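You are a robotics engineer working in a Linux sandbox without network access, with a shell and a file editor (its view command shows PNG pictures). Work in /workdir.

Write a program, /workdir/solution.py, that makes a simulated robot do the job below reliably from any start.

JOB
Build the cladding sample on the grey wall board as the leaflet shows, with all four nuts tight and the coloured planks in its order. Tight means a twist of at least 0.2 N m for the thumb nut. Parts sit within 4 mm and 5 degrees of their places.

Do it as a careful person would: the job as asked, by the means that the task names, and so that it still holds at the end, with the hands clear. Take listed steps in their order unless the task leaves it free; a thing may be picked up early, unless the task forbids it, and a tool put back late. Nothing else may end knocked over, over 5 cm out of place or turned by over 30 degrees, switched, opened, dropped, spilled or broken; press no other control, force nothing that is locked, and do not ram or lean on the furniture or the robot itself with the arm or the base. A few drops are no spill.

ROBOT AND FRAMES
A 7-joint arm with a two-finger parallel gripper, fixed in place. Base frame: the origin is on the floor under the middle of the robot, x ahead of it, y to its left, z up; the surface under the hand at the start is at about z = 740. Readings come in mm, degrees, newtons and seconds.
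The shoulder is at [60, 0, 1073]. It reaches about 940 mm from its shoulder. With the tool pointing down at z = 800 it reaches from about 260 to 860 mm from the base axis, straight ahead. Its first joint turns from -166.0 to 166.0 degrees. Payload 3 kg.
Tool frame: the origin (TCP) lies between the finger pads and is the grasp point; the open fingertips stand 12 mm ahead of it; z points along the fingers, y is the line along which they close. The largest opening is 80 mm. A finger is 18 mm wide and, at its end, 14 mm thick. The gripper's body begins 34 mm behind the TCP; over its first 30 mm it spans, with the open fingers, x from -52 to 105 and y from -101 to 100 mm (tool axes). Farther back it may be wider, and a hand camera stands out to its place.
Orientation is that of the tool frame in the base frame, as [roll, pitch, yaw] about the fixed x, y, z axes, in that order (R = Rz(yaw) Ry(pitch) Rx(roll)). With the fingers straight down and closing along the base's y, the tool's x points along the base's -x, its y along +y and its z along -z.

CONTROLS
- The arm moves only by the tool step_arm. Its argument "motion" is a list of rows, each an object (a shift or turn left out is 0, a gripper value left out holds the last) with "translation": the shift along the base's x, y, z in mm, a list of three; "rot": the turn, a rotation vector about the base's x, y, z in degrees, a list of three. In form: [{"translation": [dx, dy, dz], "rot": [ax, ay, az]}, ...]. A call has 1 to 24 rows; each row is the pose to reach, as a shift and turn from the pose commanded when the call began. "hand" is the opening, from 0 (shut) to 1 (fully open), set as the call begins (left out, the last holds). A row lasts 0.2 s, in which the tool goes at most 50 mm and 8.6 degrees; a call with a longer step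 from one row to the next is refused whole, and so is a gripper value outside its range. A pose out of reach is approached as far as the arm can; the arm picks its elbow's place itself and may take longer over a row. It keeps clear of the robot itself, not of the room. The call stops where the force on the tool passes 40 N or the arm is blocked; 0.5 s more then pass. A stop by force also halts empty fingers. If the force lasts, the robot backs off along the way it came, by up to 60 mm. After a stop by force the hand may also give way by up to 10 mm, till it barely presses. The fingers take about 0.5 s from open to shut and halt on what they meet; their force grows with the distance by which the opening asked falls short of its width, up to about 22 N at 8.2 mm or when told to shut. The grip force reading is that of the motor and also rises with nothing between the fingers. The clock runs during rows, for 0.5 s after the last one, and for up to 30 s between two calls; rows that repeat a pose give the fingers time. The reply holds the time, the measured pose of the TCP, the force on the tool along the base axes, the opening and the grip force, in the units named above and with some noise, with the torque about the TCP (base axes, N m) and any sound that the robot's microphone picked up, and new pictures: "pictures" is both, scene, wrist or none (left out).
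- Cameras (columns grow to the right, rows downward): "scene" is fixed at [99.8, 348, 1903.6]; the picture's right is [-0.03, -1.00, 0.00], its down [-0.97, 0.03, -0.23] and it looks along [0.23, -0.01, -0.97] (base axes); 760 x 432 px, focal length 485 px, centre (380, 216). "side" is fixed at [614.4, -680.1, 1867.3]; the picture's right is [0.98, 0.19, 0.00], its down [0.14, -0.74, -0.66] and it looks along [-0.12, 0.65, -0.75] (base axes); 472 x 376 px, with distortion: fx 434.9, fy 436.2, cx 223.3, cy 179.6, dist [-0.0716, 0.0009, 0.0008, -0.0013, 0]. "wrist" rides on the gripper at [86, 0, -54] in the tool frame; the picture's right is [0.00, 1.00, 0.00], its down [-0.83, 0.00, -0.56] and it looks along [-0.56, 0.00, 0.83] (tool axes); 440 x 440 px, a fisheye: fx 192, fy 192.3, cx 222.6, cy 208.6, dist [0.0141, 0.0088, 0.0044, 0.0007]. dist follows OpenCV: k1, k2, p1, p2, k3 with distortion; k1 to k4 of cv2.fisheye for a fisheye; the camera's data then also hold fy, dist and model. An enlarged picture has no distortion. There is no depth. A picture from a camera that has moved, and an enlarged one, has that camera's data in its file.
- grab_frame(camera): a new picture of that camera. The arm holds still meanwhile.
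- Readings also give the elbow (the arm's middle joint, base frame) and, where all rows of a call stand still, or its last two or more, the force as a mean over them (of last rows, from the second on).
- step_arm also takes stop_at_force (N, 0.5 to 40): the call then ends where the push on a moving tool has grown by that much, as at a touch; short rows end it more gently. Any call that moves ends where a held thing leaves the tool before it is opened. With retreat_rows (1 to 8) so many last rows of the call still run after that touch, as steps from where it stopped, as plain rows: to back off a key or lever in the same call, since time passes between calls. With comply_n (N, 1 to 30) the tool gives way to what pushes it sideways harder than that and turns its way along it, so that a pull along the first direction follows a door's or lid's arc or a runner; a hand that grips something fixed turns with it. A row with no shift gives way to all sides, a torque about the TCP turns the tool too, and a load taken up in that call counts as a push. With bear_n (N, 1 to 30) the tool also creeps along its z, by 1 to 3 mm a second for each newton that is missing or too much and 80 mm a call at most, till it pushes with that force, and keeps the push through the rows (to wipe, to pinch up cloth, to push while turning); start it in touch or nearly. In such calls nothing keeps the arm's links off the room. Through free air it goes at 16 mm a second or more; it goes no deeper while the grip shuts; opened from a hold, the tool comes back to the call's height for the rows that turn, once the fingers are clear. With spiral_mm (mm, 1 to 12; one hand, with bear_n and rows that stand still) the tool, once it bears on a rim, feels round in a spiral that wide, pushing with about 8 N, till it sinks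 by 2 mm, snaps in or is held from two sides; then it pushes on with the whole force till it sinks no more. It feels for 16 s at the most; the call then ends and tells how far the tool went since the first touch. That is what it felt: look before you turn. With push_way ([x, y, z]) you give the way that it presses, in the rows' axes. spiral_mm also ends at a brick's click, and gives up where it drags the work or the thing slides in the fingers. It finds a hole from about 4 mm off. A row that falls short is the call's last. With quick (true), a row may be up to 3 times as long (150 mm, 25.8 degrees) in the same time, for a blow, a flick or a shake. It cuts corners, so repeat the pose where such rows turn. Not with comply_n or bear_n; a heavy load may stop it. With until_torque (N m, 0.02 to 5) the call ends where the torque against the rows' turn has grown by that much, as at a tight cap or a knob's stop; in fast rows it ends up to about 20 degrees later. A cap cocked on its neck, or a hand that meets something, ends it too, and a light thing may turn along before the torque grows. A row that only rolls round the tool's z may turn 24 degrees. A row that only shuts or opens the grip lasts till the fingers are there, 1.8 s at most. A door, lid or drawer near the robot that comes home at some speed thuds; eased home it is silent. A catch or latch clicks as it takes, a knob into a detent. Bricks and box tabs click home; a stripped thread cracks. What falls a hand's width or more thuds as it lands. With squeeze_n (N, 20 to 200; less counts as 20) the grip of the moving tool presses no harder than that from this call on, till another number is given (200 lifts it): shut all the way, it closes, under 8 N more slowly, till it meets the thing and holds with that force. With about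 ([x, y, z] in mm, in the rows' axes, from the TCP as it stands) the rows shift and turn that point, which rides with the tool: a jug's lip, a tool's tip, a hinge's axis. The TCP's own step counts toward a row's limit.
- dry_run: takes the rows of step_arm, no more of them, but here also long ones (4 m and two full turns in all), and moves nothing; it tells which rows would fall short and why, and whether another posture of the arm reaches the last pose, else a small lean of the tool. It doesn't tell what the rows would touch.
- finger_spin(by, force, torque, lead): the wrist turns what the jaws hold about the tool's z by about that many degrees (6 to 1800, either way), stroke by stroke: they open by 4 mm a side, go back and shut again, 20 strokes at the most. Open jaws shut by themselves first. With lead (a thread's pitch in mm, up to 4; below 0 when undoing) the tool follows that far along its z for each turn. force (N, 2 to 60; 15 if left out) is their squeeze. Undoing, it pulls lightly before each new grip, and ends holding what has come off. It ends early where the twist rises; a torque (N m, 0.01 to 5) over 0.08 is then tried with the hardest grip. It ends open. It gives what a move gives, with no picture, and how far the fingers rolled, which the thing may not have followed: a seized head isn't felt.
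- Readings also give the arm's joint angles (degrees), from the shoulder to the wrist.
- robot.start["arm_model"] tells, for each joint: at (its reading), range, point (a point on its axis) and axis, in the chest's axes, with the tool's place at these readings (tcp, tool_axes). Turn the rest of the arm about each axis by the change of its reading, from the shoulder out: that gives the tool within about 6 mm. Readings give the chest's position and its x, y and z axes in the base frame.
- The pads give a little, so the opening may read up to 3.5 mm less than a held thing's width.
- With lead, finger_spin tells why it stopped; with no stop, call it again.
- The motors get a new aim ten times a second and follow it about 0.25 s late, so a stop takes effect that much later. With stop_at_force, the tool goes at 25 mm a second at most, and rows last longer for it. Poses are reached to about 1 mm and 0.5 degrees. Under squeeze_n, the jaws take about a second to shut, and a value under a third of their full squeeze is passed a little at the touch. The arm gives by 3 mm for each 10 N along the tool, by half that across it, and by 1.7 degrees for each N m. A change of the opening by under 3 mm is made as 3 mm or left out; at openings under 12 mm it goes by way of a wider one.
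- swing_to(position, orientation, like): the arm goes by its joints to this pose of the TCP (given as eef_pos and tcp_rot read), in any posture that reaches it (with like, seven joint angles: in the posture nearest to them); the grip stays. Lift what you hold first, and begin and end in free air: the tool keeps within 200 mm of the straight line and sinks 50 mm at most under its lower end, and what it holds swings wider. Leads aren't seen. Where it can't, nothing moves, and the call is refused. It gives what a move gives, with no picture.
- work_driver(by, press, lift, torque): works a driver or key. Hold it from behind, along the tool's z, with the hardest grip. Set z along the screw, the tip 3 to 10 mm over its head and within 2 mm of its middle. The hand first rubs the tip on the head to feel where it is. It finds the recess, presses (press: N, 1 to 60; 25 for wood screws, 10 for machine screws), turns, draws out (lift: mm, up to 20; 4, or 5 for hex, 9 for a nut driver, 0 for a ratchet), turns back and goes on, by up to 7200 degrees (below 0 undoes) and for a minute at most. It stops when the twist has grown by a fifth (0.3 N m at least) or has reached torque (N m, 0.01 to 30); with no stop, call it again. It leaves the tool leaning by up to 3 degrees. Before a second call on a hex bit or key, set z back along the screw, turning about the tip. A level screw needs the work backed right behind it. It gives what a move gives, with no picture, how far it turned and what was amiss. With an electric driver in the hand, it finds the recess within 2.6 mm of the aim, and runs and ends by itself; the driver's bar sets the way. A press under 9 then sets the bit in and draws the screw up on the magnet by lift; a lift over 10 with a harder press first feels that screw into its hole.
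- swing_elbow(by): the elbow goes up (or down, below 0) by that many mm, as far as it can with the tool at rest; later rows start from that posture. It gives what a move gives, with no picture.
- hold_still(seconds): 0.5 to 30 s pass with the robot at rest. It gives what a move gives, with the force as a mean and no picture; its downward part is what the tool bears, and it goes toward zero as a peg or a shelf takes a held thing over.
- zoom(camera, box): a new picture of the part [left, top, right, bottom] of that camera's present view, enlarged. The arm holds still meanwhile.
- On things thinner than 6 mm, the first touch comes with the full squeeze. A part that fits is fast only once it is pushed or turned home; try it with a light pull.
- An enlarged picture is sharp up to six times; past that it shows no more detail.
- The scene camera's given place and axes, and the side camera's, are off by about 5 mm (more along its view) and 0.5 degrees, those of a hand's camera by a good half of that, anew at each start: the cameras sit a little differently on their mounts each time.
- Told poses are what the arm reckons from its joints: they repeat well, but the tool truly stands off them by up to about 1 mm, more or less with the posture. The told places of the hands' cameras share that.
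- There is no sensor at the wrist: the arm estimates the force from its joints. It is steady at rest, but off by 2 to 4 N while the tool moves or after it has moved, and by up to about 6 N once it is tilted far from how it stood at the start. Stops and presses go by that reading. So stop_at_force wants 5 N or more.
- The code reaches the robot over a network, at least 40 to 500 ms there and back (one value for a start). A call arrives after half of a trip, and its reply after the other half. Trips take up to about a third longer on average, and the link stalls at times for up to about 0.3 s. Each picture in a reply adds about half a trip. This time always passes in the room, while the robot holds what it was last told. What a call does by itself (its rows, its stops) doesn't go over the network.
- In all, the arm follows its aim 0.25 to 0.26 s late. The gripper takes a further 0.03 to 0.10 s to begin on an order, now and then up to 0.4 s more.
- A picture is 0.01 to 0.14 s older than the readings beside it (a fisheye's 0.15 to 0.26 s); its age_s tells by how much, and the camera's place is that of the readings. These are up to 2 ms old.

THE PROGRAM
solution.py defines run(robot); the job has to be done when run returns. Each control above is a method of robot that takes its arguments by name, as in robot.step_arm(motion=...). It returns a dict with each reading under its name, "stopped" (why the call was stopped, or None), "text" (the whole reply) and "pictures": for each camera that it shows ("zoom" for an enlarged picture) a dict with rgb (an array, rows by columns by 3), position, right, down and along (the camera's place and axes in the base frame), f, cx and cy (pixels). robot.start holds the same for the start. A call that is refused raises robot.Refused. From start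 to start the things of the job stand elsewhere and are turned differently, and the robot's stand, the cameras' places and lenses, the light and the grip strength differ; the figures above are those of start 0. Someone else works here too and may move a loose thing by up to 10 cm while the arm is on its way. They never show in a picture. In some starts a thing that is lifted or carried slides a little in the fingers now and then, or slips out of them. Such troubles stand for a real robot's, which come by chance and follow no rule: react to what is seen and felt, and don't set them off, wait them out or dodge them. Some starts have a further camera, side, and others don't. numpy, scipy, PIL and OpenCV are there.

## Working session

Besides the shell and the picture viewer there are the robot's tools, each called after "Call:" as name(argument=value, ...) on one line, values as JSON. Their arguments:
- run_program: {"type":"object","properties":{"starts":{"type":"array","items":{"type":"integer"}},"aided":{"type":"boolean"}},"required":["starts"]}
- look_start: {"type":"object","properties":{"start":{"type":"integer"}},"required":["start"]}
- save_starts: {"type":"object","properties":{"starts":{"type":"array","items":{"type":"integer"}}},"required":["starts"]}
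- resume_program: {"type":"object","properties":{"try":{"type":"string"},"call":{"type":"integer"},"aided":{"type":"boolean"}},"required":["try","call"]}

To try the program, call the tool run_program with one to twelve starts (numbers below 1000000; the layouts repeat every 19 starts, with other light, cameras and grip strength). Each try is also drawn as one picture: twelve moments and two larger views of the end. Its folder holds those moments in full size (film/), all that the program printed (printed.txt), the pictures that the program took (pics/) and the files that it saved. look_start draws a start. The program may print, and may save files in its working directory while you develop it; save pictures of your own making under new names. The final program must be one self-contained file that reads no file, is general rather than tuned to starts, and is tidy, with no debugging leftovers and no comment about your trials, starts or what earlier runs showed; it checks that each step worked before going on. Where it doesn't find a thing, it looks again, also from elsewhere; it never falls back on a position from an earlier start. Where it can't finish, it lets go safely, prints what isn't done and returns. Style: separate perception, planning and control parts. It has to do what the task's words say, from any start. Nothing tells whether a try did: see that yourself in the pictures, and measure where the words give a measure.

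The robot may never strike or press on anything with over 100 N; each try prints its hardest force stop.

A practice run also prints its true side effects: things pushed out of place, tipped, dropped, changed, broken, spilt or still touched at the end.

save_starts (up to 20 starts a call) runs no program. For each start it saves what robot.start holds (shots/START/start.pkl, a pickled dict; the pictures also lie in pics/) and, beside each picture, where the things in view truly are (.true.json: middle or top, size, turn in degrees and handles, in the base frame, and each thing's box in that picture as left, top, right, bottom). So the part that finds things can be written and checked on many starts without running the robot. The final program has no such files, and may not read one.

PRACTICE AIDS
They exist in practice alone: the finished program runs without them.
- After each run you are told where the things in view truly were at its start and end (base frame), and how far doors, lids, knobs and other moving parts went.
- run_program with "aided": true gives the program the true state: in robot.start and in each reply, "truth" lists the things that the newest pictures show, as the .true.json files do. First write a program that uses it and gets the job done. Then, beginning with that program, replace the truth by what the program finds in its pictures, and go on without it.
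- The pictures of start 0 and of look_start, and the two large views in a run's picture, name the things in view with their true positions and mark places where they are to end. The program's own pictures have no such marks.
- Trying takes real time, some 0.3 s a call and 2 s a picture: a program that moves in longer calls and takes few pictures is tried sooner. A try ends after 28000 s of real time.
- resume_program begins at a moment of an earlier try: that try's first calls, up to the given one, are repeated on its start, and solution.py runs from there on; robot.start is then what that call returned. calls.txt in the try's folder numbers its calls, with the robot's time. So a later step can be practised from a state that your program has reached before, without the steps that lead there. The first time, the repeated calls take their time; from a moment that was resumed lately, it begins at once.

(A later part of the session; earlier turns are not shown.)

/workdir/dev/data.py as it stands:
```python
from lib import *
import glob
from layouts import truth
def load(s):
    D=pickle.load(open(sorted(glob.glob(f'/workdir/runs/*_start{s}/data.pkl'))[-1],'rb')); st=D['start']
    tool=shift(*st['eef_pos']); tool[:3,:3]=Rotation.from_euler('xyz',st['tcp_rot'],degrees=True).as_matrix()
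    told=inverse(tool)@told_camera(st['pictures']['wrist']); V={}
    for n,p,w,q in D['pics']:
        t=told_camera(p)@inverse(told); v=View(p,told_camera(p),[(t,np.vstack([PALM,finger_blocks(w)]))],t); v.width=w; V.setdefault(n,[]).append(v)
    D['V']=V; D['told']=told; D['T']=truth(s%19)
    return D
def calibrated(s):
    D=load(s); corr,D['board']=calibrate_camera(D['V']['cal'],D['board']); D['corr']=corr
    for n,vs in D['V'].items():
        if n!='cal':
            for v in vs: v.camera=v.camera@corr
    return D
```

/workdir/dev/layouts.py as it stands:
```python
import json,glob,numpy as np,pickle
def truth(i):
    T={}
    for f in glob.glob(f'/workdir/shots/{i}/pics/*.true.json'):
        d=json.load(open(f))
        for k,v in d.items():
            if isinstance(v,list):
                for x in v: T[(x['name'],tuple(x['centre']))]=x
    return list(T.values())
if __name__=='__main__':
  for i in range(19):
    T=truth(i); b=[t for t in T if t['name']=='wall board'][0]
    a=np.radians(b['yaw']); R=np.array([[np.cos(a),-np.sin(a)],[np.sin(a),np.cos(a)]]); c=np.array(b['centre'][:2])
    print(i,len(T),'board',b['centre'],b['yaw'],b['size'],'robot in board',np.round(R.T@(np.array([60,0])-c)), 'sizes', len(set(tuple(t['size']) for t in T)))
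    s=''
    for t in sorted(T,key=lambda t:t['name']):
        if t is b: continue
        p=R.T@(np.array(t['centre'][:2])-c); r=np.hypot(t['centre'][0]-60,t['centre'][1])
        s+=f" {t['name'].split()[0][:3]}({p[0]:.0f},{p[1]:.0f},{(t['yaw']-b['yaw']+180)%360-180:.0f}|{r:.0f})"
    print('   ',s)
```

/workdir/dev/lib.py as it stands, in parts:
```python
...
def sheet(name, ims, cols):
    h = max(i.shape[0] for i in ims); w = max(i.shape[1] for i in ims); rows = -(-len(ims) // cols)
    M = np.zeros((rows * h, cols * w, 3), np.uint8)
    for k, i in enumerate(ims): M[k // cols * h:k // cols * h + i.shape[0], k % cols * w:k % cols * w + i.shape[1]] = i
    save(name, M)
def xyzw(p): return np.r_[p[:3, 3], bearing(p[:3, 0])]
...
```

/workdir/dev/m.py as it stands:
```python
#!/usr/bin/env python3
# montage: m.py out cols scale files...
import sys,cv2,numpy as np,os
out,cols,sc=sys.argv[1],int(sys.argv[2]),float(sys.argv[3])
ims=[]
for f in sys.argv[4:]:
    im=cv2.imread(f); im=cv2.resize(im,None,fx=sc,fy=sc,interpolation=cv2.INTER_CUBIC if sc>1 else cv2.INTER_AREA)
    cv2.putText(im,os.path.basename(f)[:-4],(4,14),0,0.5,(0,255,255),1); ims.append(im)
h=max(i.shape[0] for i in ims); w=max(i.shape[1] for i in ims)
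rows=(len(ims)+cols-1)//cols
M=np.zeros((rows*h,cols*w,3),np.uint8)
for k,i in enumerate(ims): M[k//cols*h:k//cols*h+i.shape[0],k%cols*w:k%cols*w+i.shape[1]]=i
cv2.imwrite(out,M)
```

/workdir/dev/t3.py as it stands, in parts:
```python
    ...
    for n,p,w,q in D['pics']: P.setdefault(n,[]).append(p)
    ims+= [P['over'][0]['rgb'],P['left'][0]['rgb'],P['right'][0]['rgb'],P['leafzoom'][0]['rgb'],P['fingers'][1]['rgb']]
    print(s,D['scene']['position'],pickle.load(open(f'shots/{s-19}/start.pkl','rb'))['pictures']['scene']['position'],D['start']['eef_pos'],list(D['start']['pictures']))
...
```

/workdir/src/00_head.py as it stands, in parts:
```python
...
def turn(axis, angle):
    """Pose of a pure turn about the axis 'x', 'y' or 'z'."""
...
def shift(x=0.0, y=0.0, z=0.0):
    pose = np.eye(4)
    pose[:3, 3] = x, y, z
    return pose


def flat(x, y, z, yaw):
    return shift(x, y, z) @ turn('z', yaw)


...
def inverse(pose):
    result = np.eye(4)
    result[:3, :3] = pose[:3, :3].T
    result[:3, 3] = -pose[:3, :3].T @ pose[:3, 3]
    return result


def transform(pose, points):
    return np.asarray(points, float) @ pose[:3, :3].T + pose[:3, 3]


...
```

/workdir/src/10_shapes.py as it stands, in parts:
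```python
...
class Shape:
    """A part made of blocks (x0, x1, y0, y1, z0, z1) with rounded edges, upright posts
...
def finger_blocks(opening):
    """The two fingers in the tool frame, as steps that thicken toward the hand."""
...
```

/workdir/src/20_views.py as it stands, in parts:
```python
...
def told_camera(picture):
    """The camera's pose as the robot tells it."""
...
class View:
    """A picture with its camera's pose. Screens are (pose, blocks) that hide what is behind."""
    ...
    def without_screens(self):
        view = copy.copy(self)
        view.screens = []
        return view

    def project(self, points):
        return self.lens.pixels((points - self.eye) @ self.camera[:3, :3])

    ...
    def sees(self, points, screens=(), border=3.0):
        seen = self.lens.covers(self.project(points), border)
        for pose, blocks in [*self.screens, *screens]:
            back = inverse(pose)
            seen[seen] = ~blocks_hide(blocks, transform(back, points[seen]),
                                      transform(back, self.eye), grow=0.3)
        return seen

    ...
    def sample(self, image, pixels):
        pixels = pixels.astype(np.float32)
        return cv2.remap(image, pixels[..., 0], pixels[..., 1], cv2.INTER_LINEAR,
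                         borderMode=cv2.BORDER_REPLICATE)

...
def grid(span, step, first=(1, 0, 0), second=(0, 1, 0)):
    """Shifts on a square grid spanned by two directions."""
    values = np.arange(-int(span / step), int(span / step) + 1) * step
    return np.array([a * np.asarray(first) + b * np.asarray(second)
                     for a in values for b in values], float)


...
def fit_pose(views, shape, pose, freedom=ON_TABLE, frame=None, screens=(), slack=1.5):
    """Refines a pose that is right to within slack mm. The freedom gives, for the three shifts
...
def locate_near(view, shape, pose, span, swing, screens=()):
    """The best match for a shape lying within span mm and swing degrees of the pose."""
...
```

View /tmp/a.png

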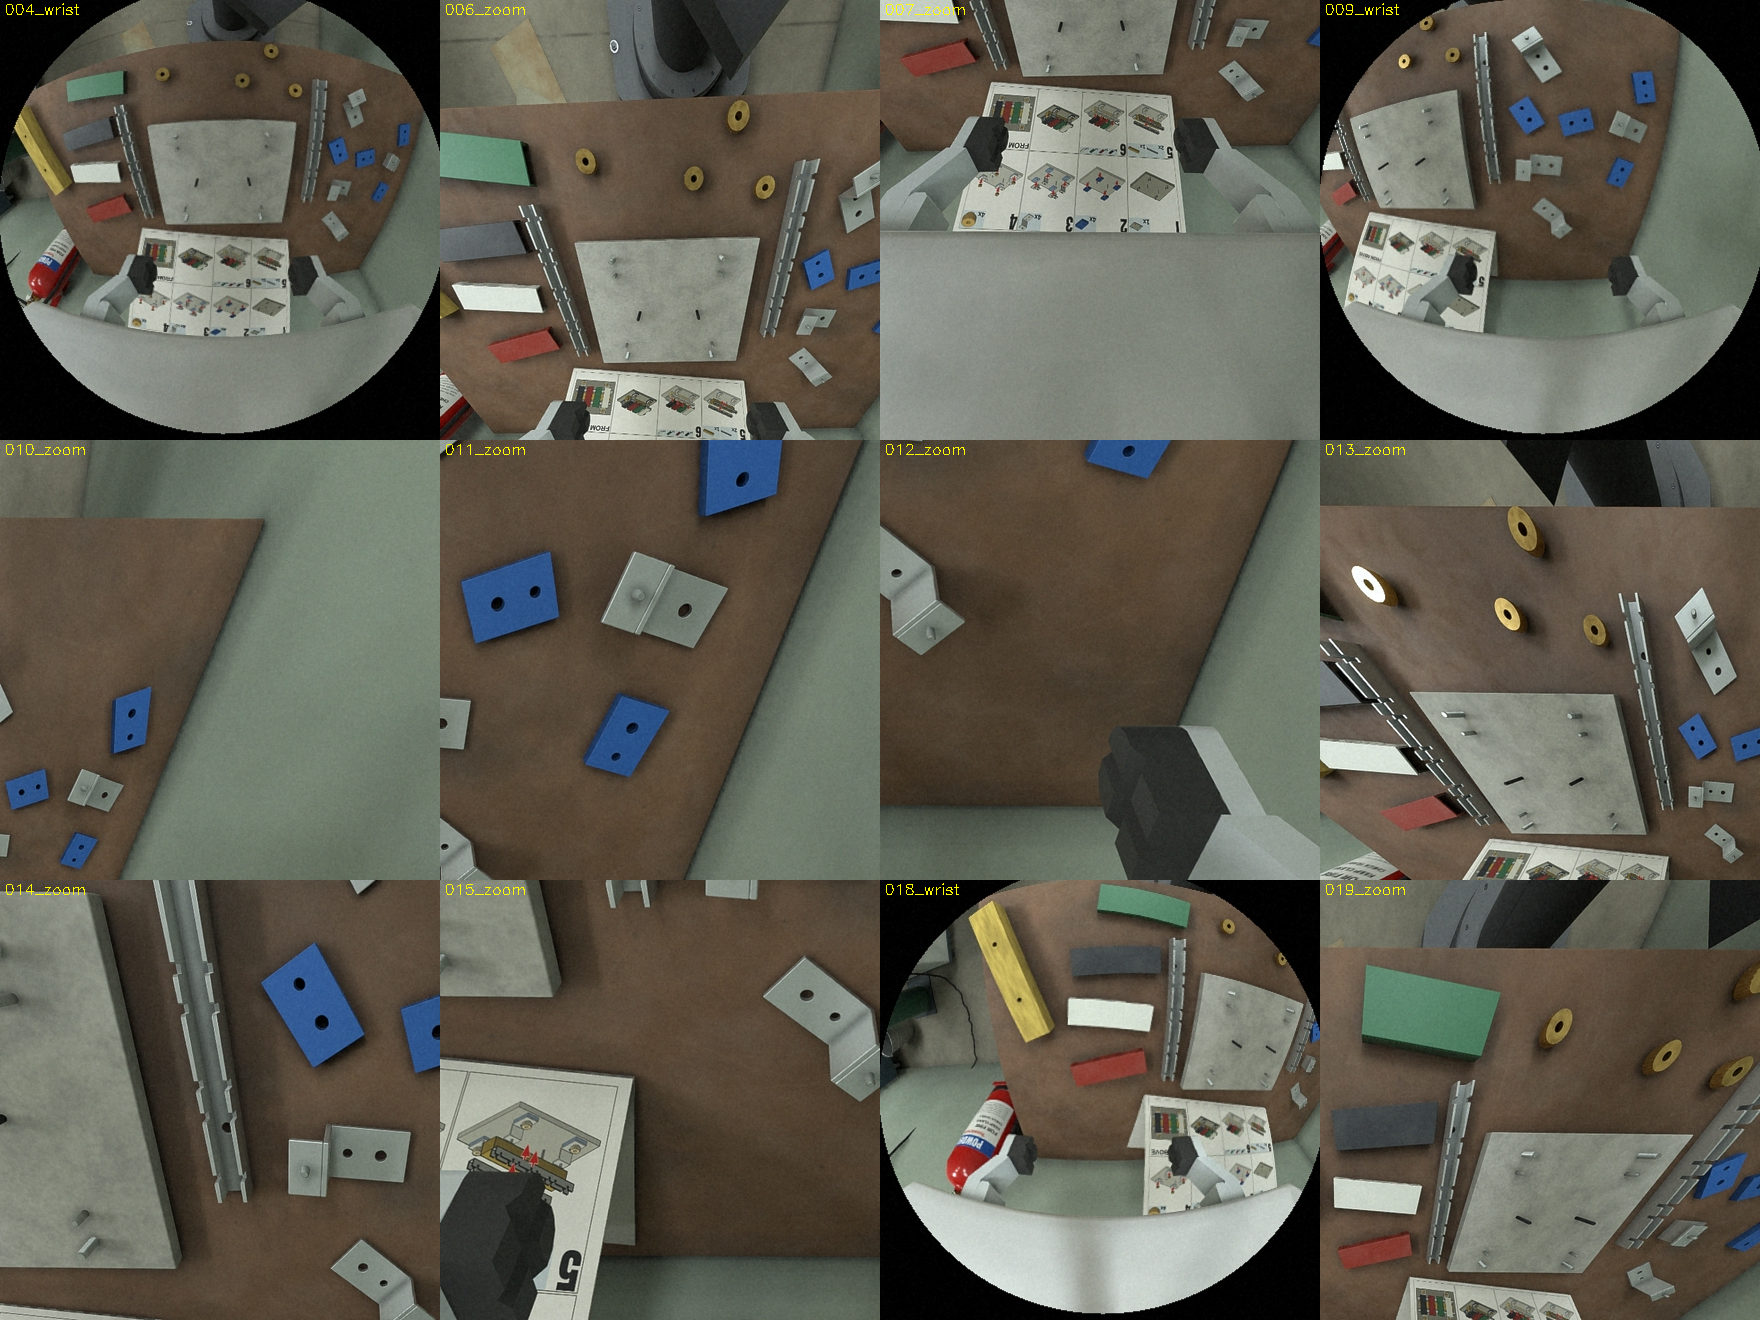

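```bash
cd /workdir; cat > dev/c1.py <<'E'
from lib import *
from layouts import truth
import matplotlib
E
python3 -c "import matplotlib; print(matplotlib.__version__)"
cat > dev/c1.py <<'E'
from lib import *
from layouts import truth
import data,collections
S={'pad':PAD,'bracket':BRACKET,'slab':SLAB,'rail':RAIL,'plank':PLANK}
def feats(rgb):
    L=np.log(cv2.GaussianBlur(rgb.astype(np.float32),(0,0),.8)+8); return np.dstack([L[...,0]-L[...,1],L[...,2]-L[...,1],L.mean(2)])
def views():
    for i in range(19):
        st=pickle.load(open(f'shots/{i}/start.pkl','rb')); tool=shift(*st['eef_pos']); tool[:3,:3]=Rotation.from_euler('xyz',st['tcp_rot'],degrees=True).as_matrix()
        p=st['pictures']['wrist']; yield i,View(p,told_camera(p),[(tool,np.vstack([PALM,finger_blocks(80)]))],tool)
    for s in range(19,25):
        D=data.load(s)
        for n in('over','left','right'): yield s,D['V'][n][0]
R=collections.defaultdict(list)
for s,v in views():
    T=truth(s%19); F=feats(v.rgb); b=[t for t in T if 'board' in t['name']][0]; B=flat(*b['centre'][:2],740,b['yaw'])
    g=grid(420,15); g=g[(abs(g[:,1])<200)&((abs(g[:,0])>170)|(g[:,1]<-150))]
    if s%19 in(9,14): g=g[:,[1,0,2]]*(1 if s%19==9 else -1)
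    p=transform(B,g); p=p[v.sees(p)]
    if len(p)<200: continue
    f=v.sample(F,v.project(p)[None])[0]; tab=np.median(f,0); R['tableabs'].append(tab); R['table'].extend(f[np.linalg.norm((f-tab)[:,:2],axis=1)<.2]-tab)
    for t in T:
        n=t['name']; k=n.split()[-1]; P=flat(*t['centre'][:2],740,t['yaw'])
        pts={'pad':[(12,20,10),(-12,20,10),(12,-5,10),(-12,-5,10)],'bracket':[(10,10,4),(-10,10,4),(10,-30,40),(-10,-30,40)],'slab':[(x,0,40) for x in(-90,-20,20,90)],'rail':[(x,0,14) for x in(-60,-20,20,60)],'plank':[(x,0,20) for x in(-40,0,40)],'board':[(x,y,20) for x in(-120,0,120) for y in(-40,40)]}[k]
        p=transform(P,pts); p=p[v.sees(p,border=8)]
        if len(p) and np.linalg.norm(p[0]-v.eye)<520: R[n].extend(v.sample(F,v.project(p)[None])[0]-tab)
for n,f in R.items():
    f=np.array(f); print(f'{n:16s}{len(f):6d}',*[np.percentile(f[:,c],[2,10,50,90,98]) for c in range(3)])
E
PYTHONPATH=dev python3 dev/c1.py; python3 dev/m.py /tmp/a.png 5 0.8 shots/{0..18}/pics/*wrist.png; ls shots/0/pics
```

```text
000_scene.json
000_scene.png
000_scene.true.json
000_side.json
000_side.png
000_side.true.json
000_wrist.json
000_wrist.png
000_wrist.true.jsonTraceback (most recent call last):
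  File "<string>", line 1, in <module>
    import matplotlib; print(matplotlib.__version__)
    ^^^^^^^^^^^^^^^^^
ModuleNotFoundError: No module named 'matplotlib'
Traceback (most recent call last):
  File "/workdir/dev/c1.py", line 1, in <module>
    from lib import *
  File "/workdir/dev/lib.py", line 4, in <module>
    exec(compile(open(_f).read(), _f, 'exec'))
    ~~~~^^^^^^^^^^^^^^^^^^^^^^^^^^^^^^^^^^^^^^
  File "/workdir/src/00_head.py", line 12, in <module>
    import cv2
ModuleNotFoundError: No module named 'cv2'
```

View /tmp/a.png

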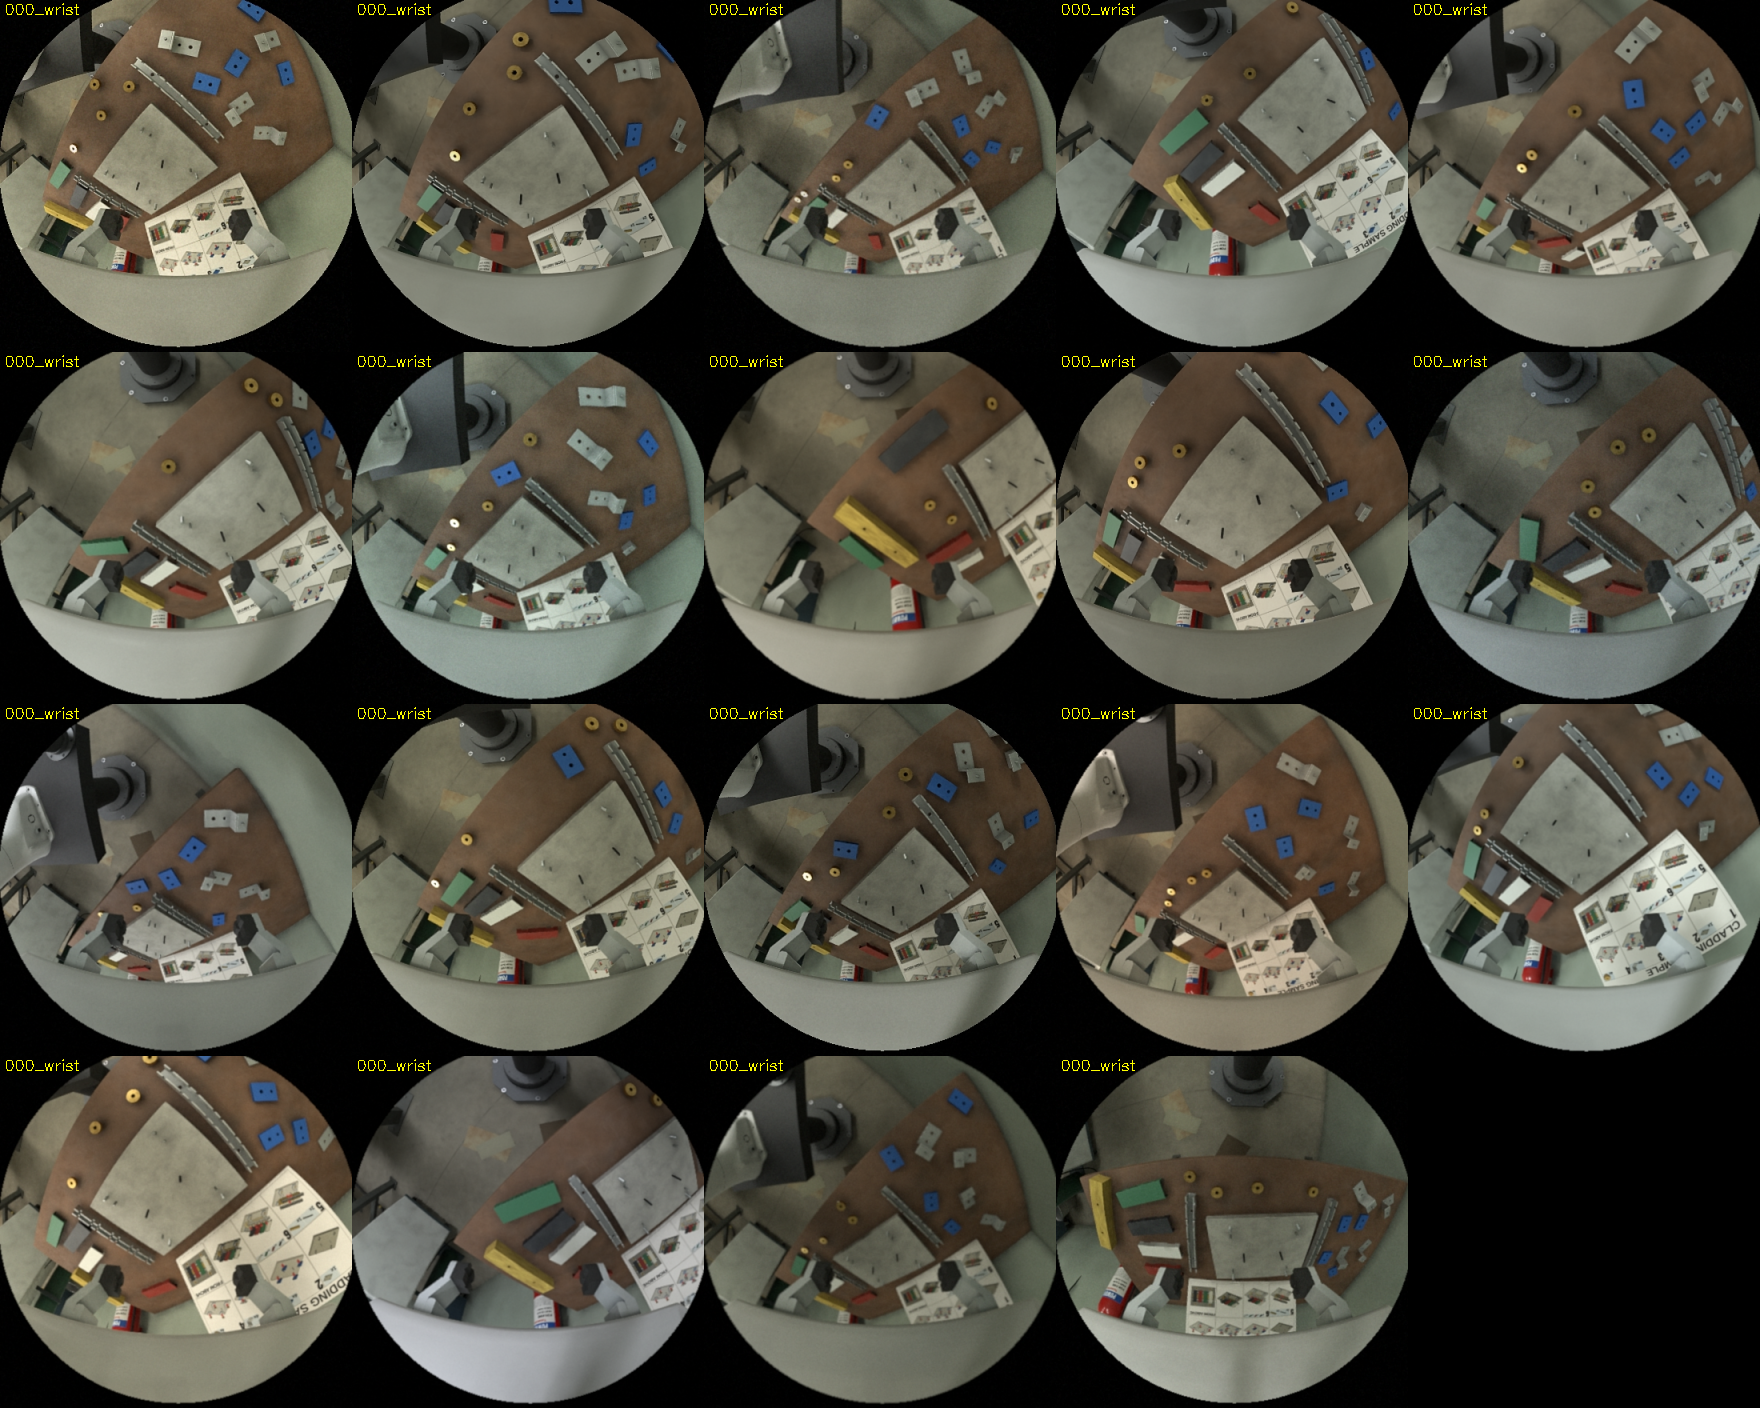

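```bash
cd /workdir; sed -i "s/R\['tableabs'\].append(tab);/palm=np.median(F[365:400,140:300].reshape(-1,3),0); R['palm'].append(palm); R['table-palm'].append(tab-palm);/; s/\[0\]-tab)$/[0]-np.r_[palm[:2],tab[2]])/; s/<.2\]-tab)/<.25]-np.r_[palm[:2],tab[2]])/" dev/c1.py; python3 dev/c1.py
```

```text
palm                37 [-0.07 -0.04 -0.02  0.02  0.04] [-0.15 -0.13 -0.08 -0.04 -0.  ] [4.71 4.8  5.01 5.24 5.36]
table-palm          37 [0.17 0.19 0.2  0.21 0.23] [-0.19 -0.17 -0.14 -0.11 -0.09] [-1.02 -0.88 -0.67 -0.49 -0.4 ]
table            23855 [-0.01  0.02  0.2   0.24  0.27] [-0.23 -0.21 -0.15 -0.02  0.02] [-0.44 -0.23 -0.01  0.29  0.94]
wall board         176 [-0.01 -0.    0.01  0.02  0.03] [-0.07 -0.06 -0.04 -0.01  0.  ] [0.44 0.48 0.58 0.69 0.74]
thermal pad        286 [-0.56 -0.54 -0.5  -0.37 -0.29] [0.42 0.48 0.52 0.56 0.57] [-0.07 -0.01  0.09  0.19  0.27]
wall bracket       230 [-0.05 -0.04 -0.02 -0.01  0.01] [-0.05 -0.03 -0.01  0.02  0.04] [0.25 0.36 0.49 0.64 0.82]
carrier rail       207 [-0.04 -0.04 -0.02  0.    0.04] [-0.05 -0.04 -0.01  0.03  0.04] [-0.16 -0.08  0.13  0.31  0.41]
green plank         60 [-0.46 -0.42 -0.34 -0.23 -0.2 ] [-0.25 -0.22 -0.18 -0.1  -0.06] [0.2  0.23 0.38 0.54 0.56]
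white plank         51 [-0.02 -0.01 -0.    0.    0.01] [-0.06 -0.04 -0.02  0.    0.01] [0.79 0.84 0.98 1.01 1.02]
black plank         57 [-0.05 -0.04 -0.02 -0.    0.01] [0.02 0.02 0.04 0.08 0.09] [-0.21 -0.17 -0.07  0.32  0.37]
insulation slab     32 [0.12 0.12 0.13 0.14 0.16] [-0.62 -0.61 -0.6  -0.59 -0.57] [0.42 0.51 0.6  0.65 0.7 ]
red plank           21 [0.72 0.74 0.78 0.81 0.82] [-0.18 -0.17 -0.15 -0.12 -0.11] [-0.16 -0.11 -0.06 -0.02  0.02]
```

```bash
cd /workdir; cat > dev/c2.py <<'E'
from lib import *
import data
D=data.calibrated(19); F=D['F']
ims=[]
for n in('leaf','leafzoom'):
    v=D['V'][n][0]; ims.append(cv2.resize(v.rgb,None,fx=1.5,fy=1.5,interpolation=cv2.INTER_CUBIC))
v=D['V']['leafzoom'][0].without_screens()
L=Shape(blocks=[(-210,210,0,300,-2,0)],spacing=6)
best=None
for x in range(-80,81,20):
  for y in (150,170,190):
    for yaw in (-10,0,10):
        p=locate_near(v,L,F@flat(x,y,0,yaw)@turn('x',60),12,5); f=fit_pose([D['V']['leafzoom'][0]],L,p,slack=5)
        if best is None or f.support>best.support: best=f
print(xyzw(inverse(F)@best.pose),best.support)
g=np.stack(np.meshgrid(np.arange(-230,230,.5),np.arange(320,-20,-.5),[0]),-1)[:,:,0]
im=v.sample(v.rgb,v.project(transform(best.pose,g)))
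for x in range(-200,201,50): cv2.putText(im,str(x),((x+230)*2,675),0,.4,(255,255,0)); cv2.line(im,((x+230)*2,640),((x+230)*2,660),(255,255,0))
for y in range(0,301,50): cv2.putText(im,str(y),(0,(320-y)*2),0,.4,(255,255,0)); cv2.line(im,(25,(320-y)*2),(40,(320-y)*2),(255,255,0))
sheet('/tmp/a.png',[ims[0],im],2)
E
python3 dev/c2.py; python3 - <<'E'
import pickle
st=pickle.load(open('/workdir/shots/0/start.pkl','rb')); print(st.keys()); print(st['arm_model'])
E
```

```text
[ 13.74 179.27   0.    -7.18] 0.9206349206349206
dict_keys(['stopped', 'text', 'time', 'eef_pos', 'tcp_rot', 'contact_force', 'torque', 'gripper_width', 'gripper_force', 'joint angles', 'elbow', 'chest position', 'chest axes', 'pictures', 'arm_model'])
{'at': [61.49, -6.95, 1.68, 128.8, 0.25, 58.14, 63.05], 'range': [[-164.0, 164.0], [-99.0, 99.0], [-164.0, 164.0], [6.0, 174.0], [-164.0, 164.0], [-33.0, 179.0], [-209.0, 119.0]], 'point': [[60.0, 0.0, 0.0], [60.0, 0.0, 0.0], [41.7, -33.6, 313.7], [78.7, 39.5, 323.7], [246.0, 369.2, 191.1], [246.0, 369.2, 191.1], [285.9, 447.6, 84.1]], 'axis': [[0.0, 0.0, 1.0], [-0.8788, 0.4773, 0.0], [-0.0578, -0.1063, 0.9927], [-0.8923, 0.4514, -0.0036], [0.3852, 0.7571, -0.5277], [-0.8912, 0.4535, 0.0002], [-0.0001, 0.0003, -1.0]], 'slides': [False, False, False, False, False, False, False], 'tcp': [285.9, 447.7, -15.9], 'tool_axes': [[-1.0, 0.0004, 0.0001], [0.0004, 1.0, 0.0003], [-0.0001, 0.0003, -1.0]]}
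```

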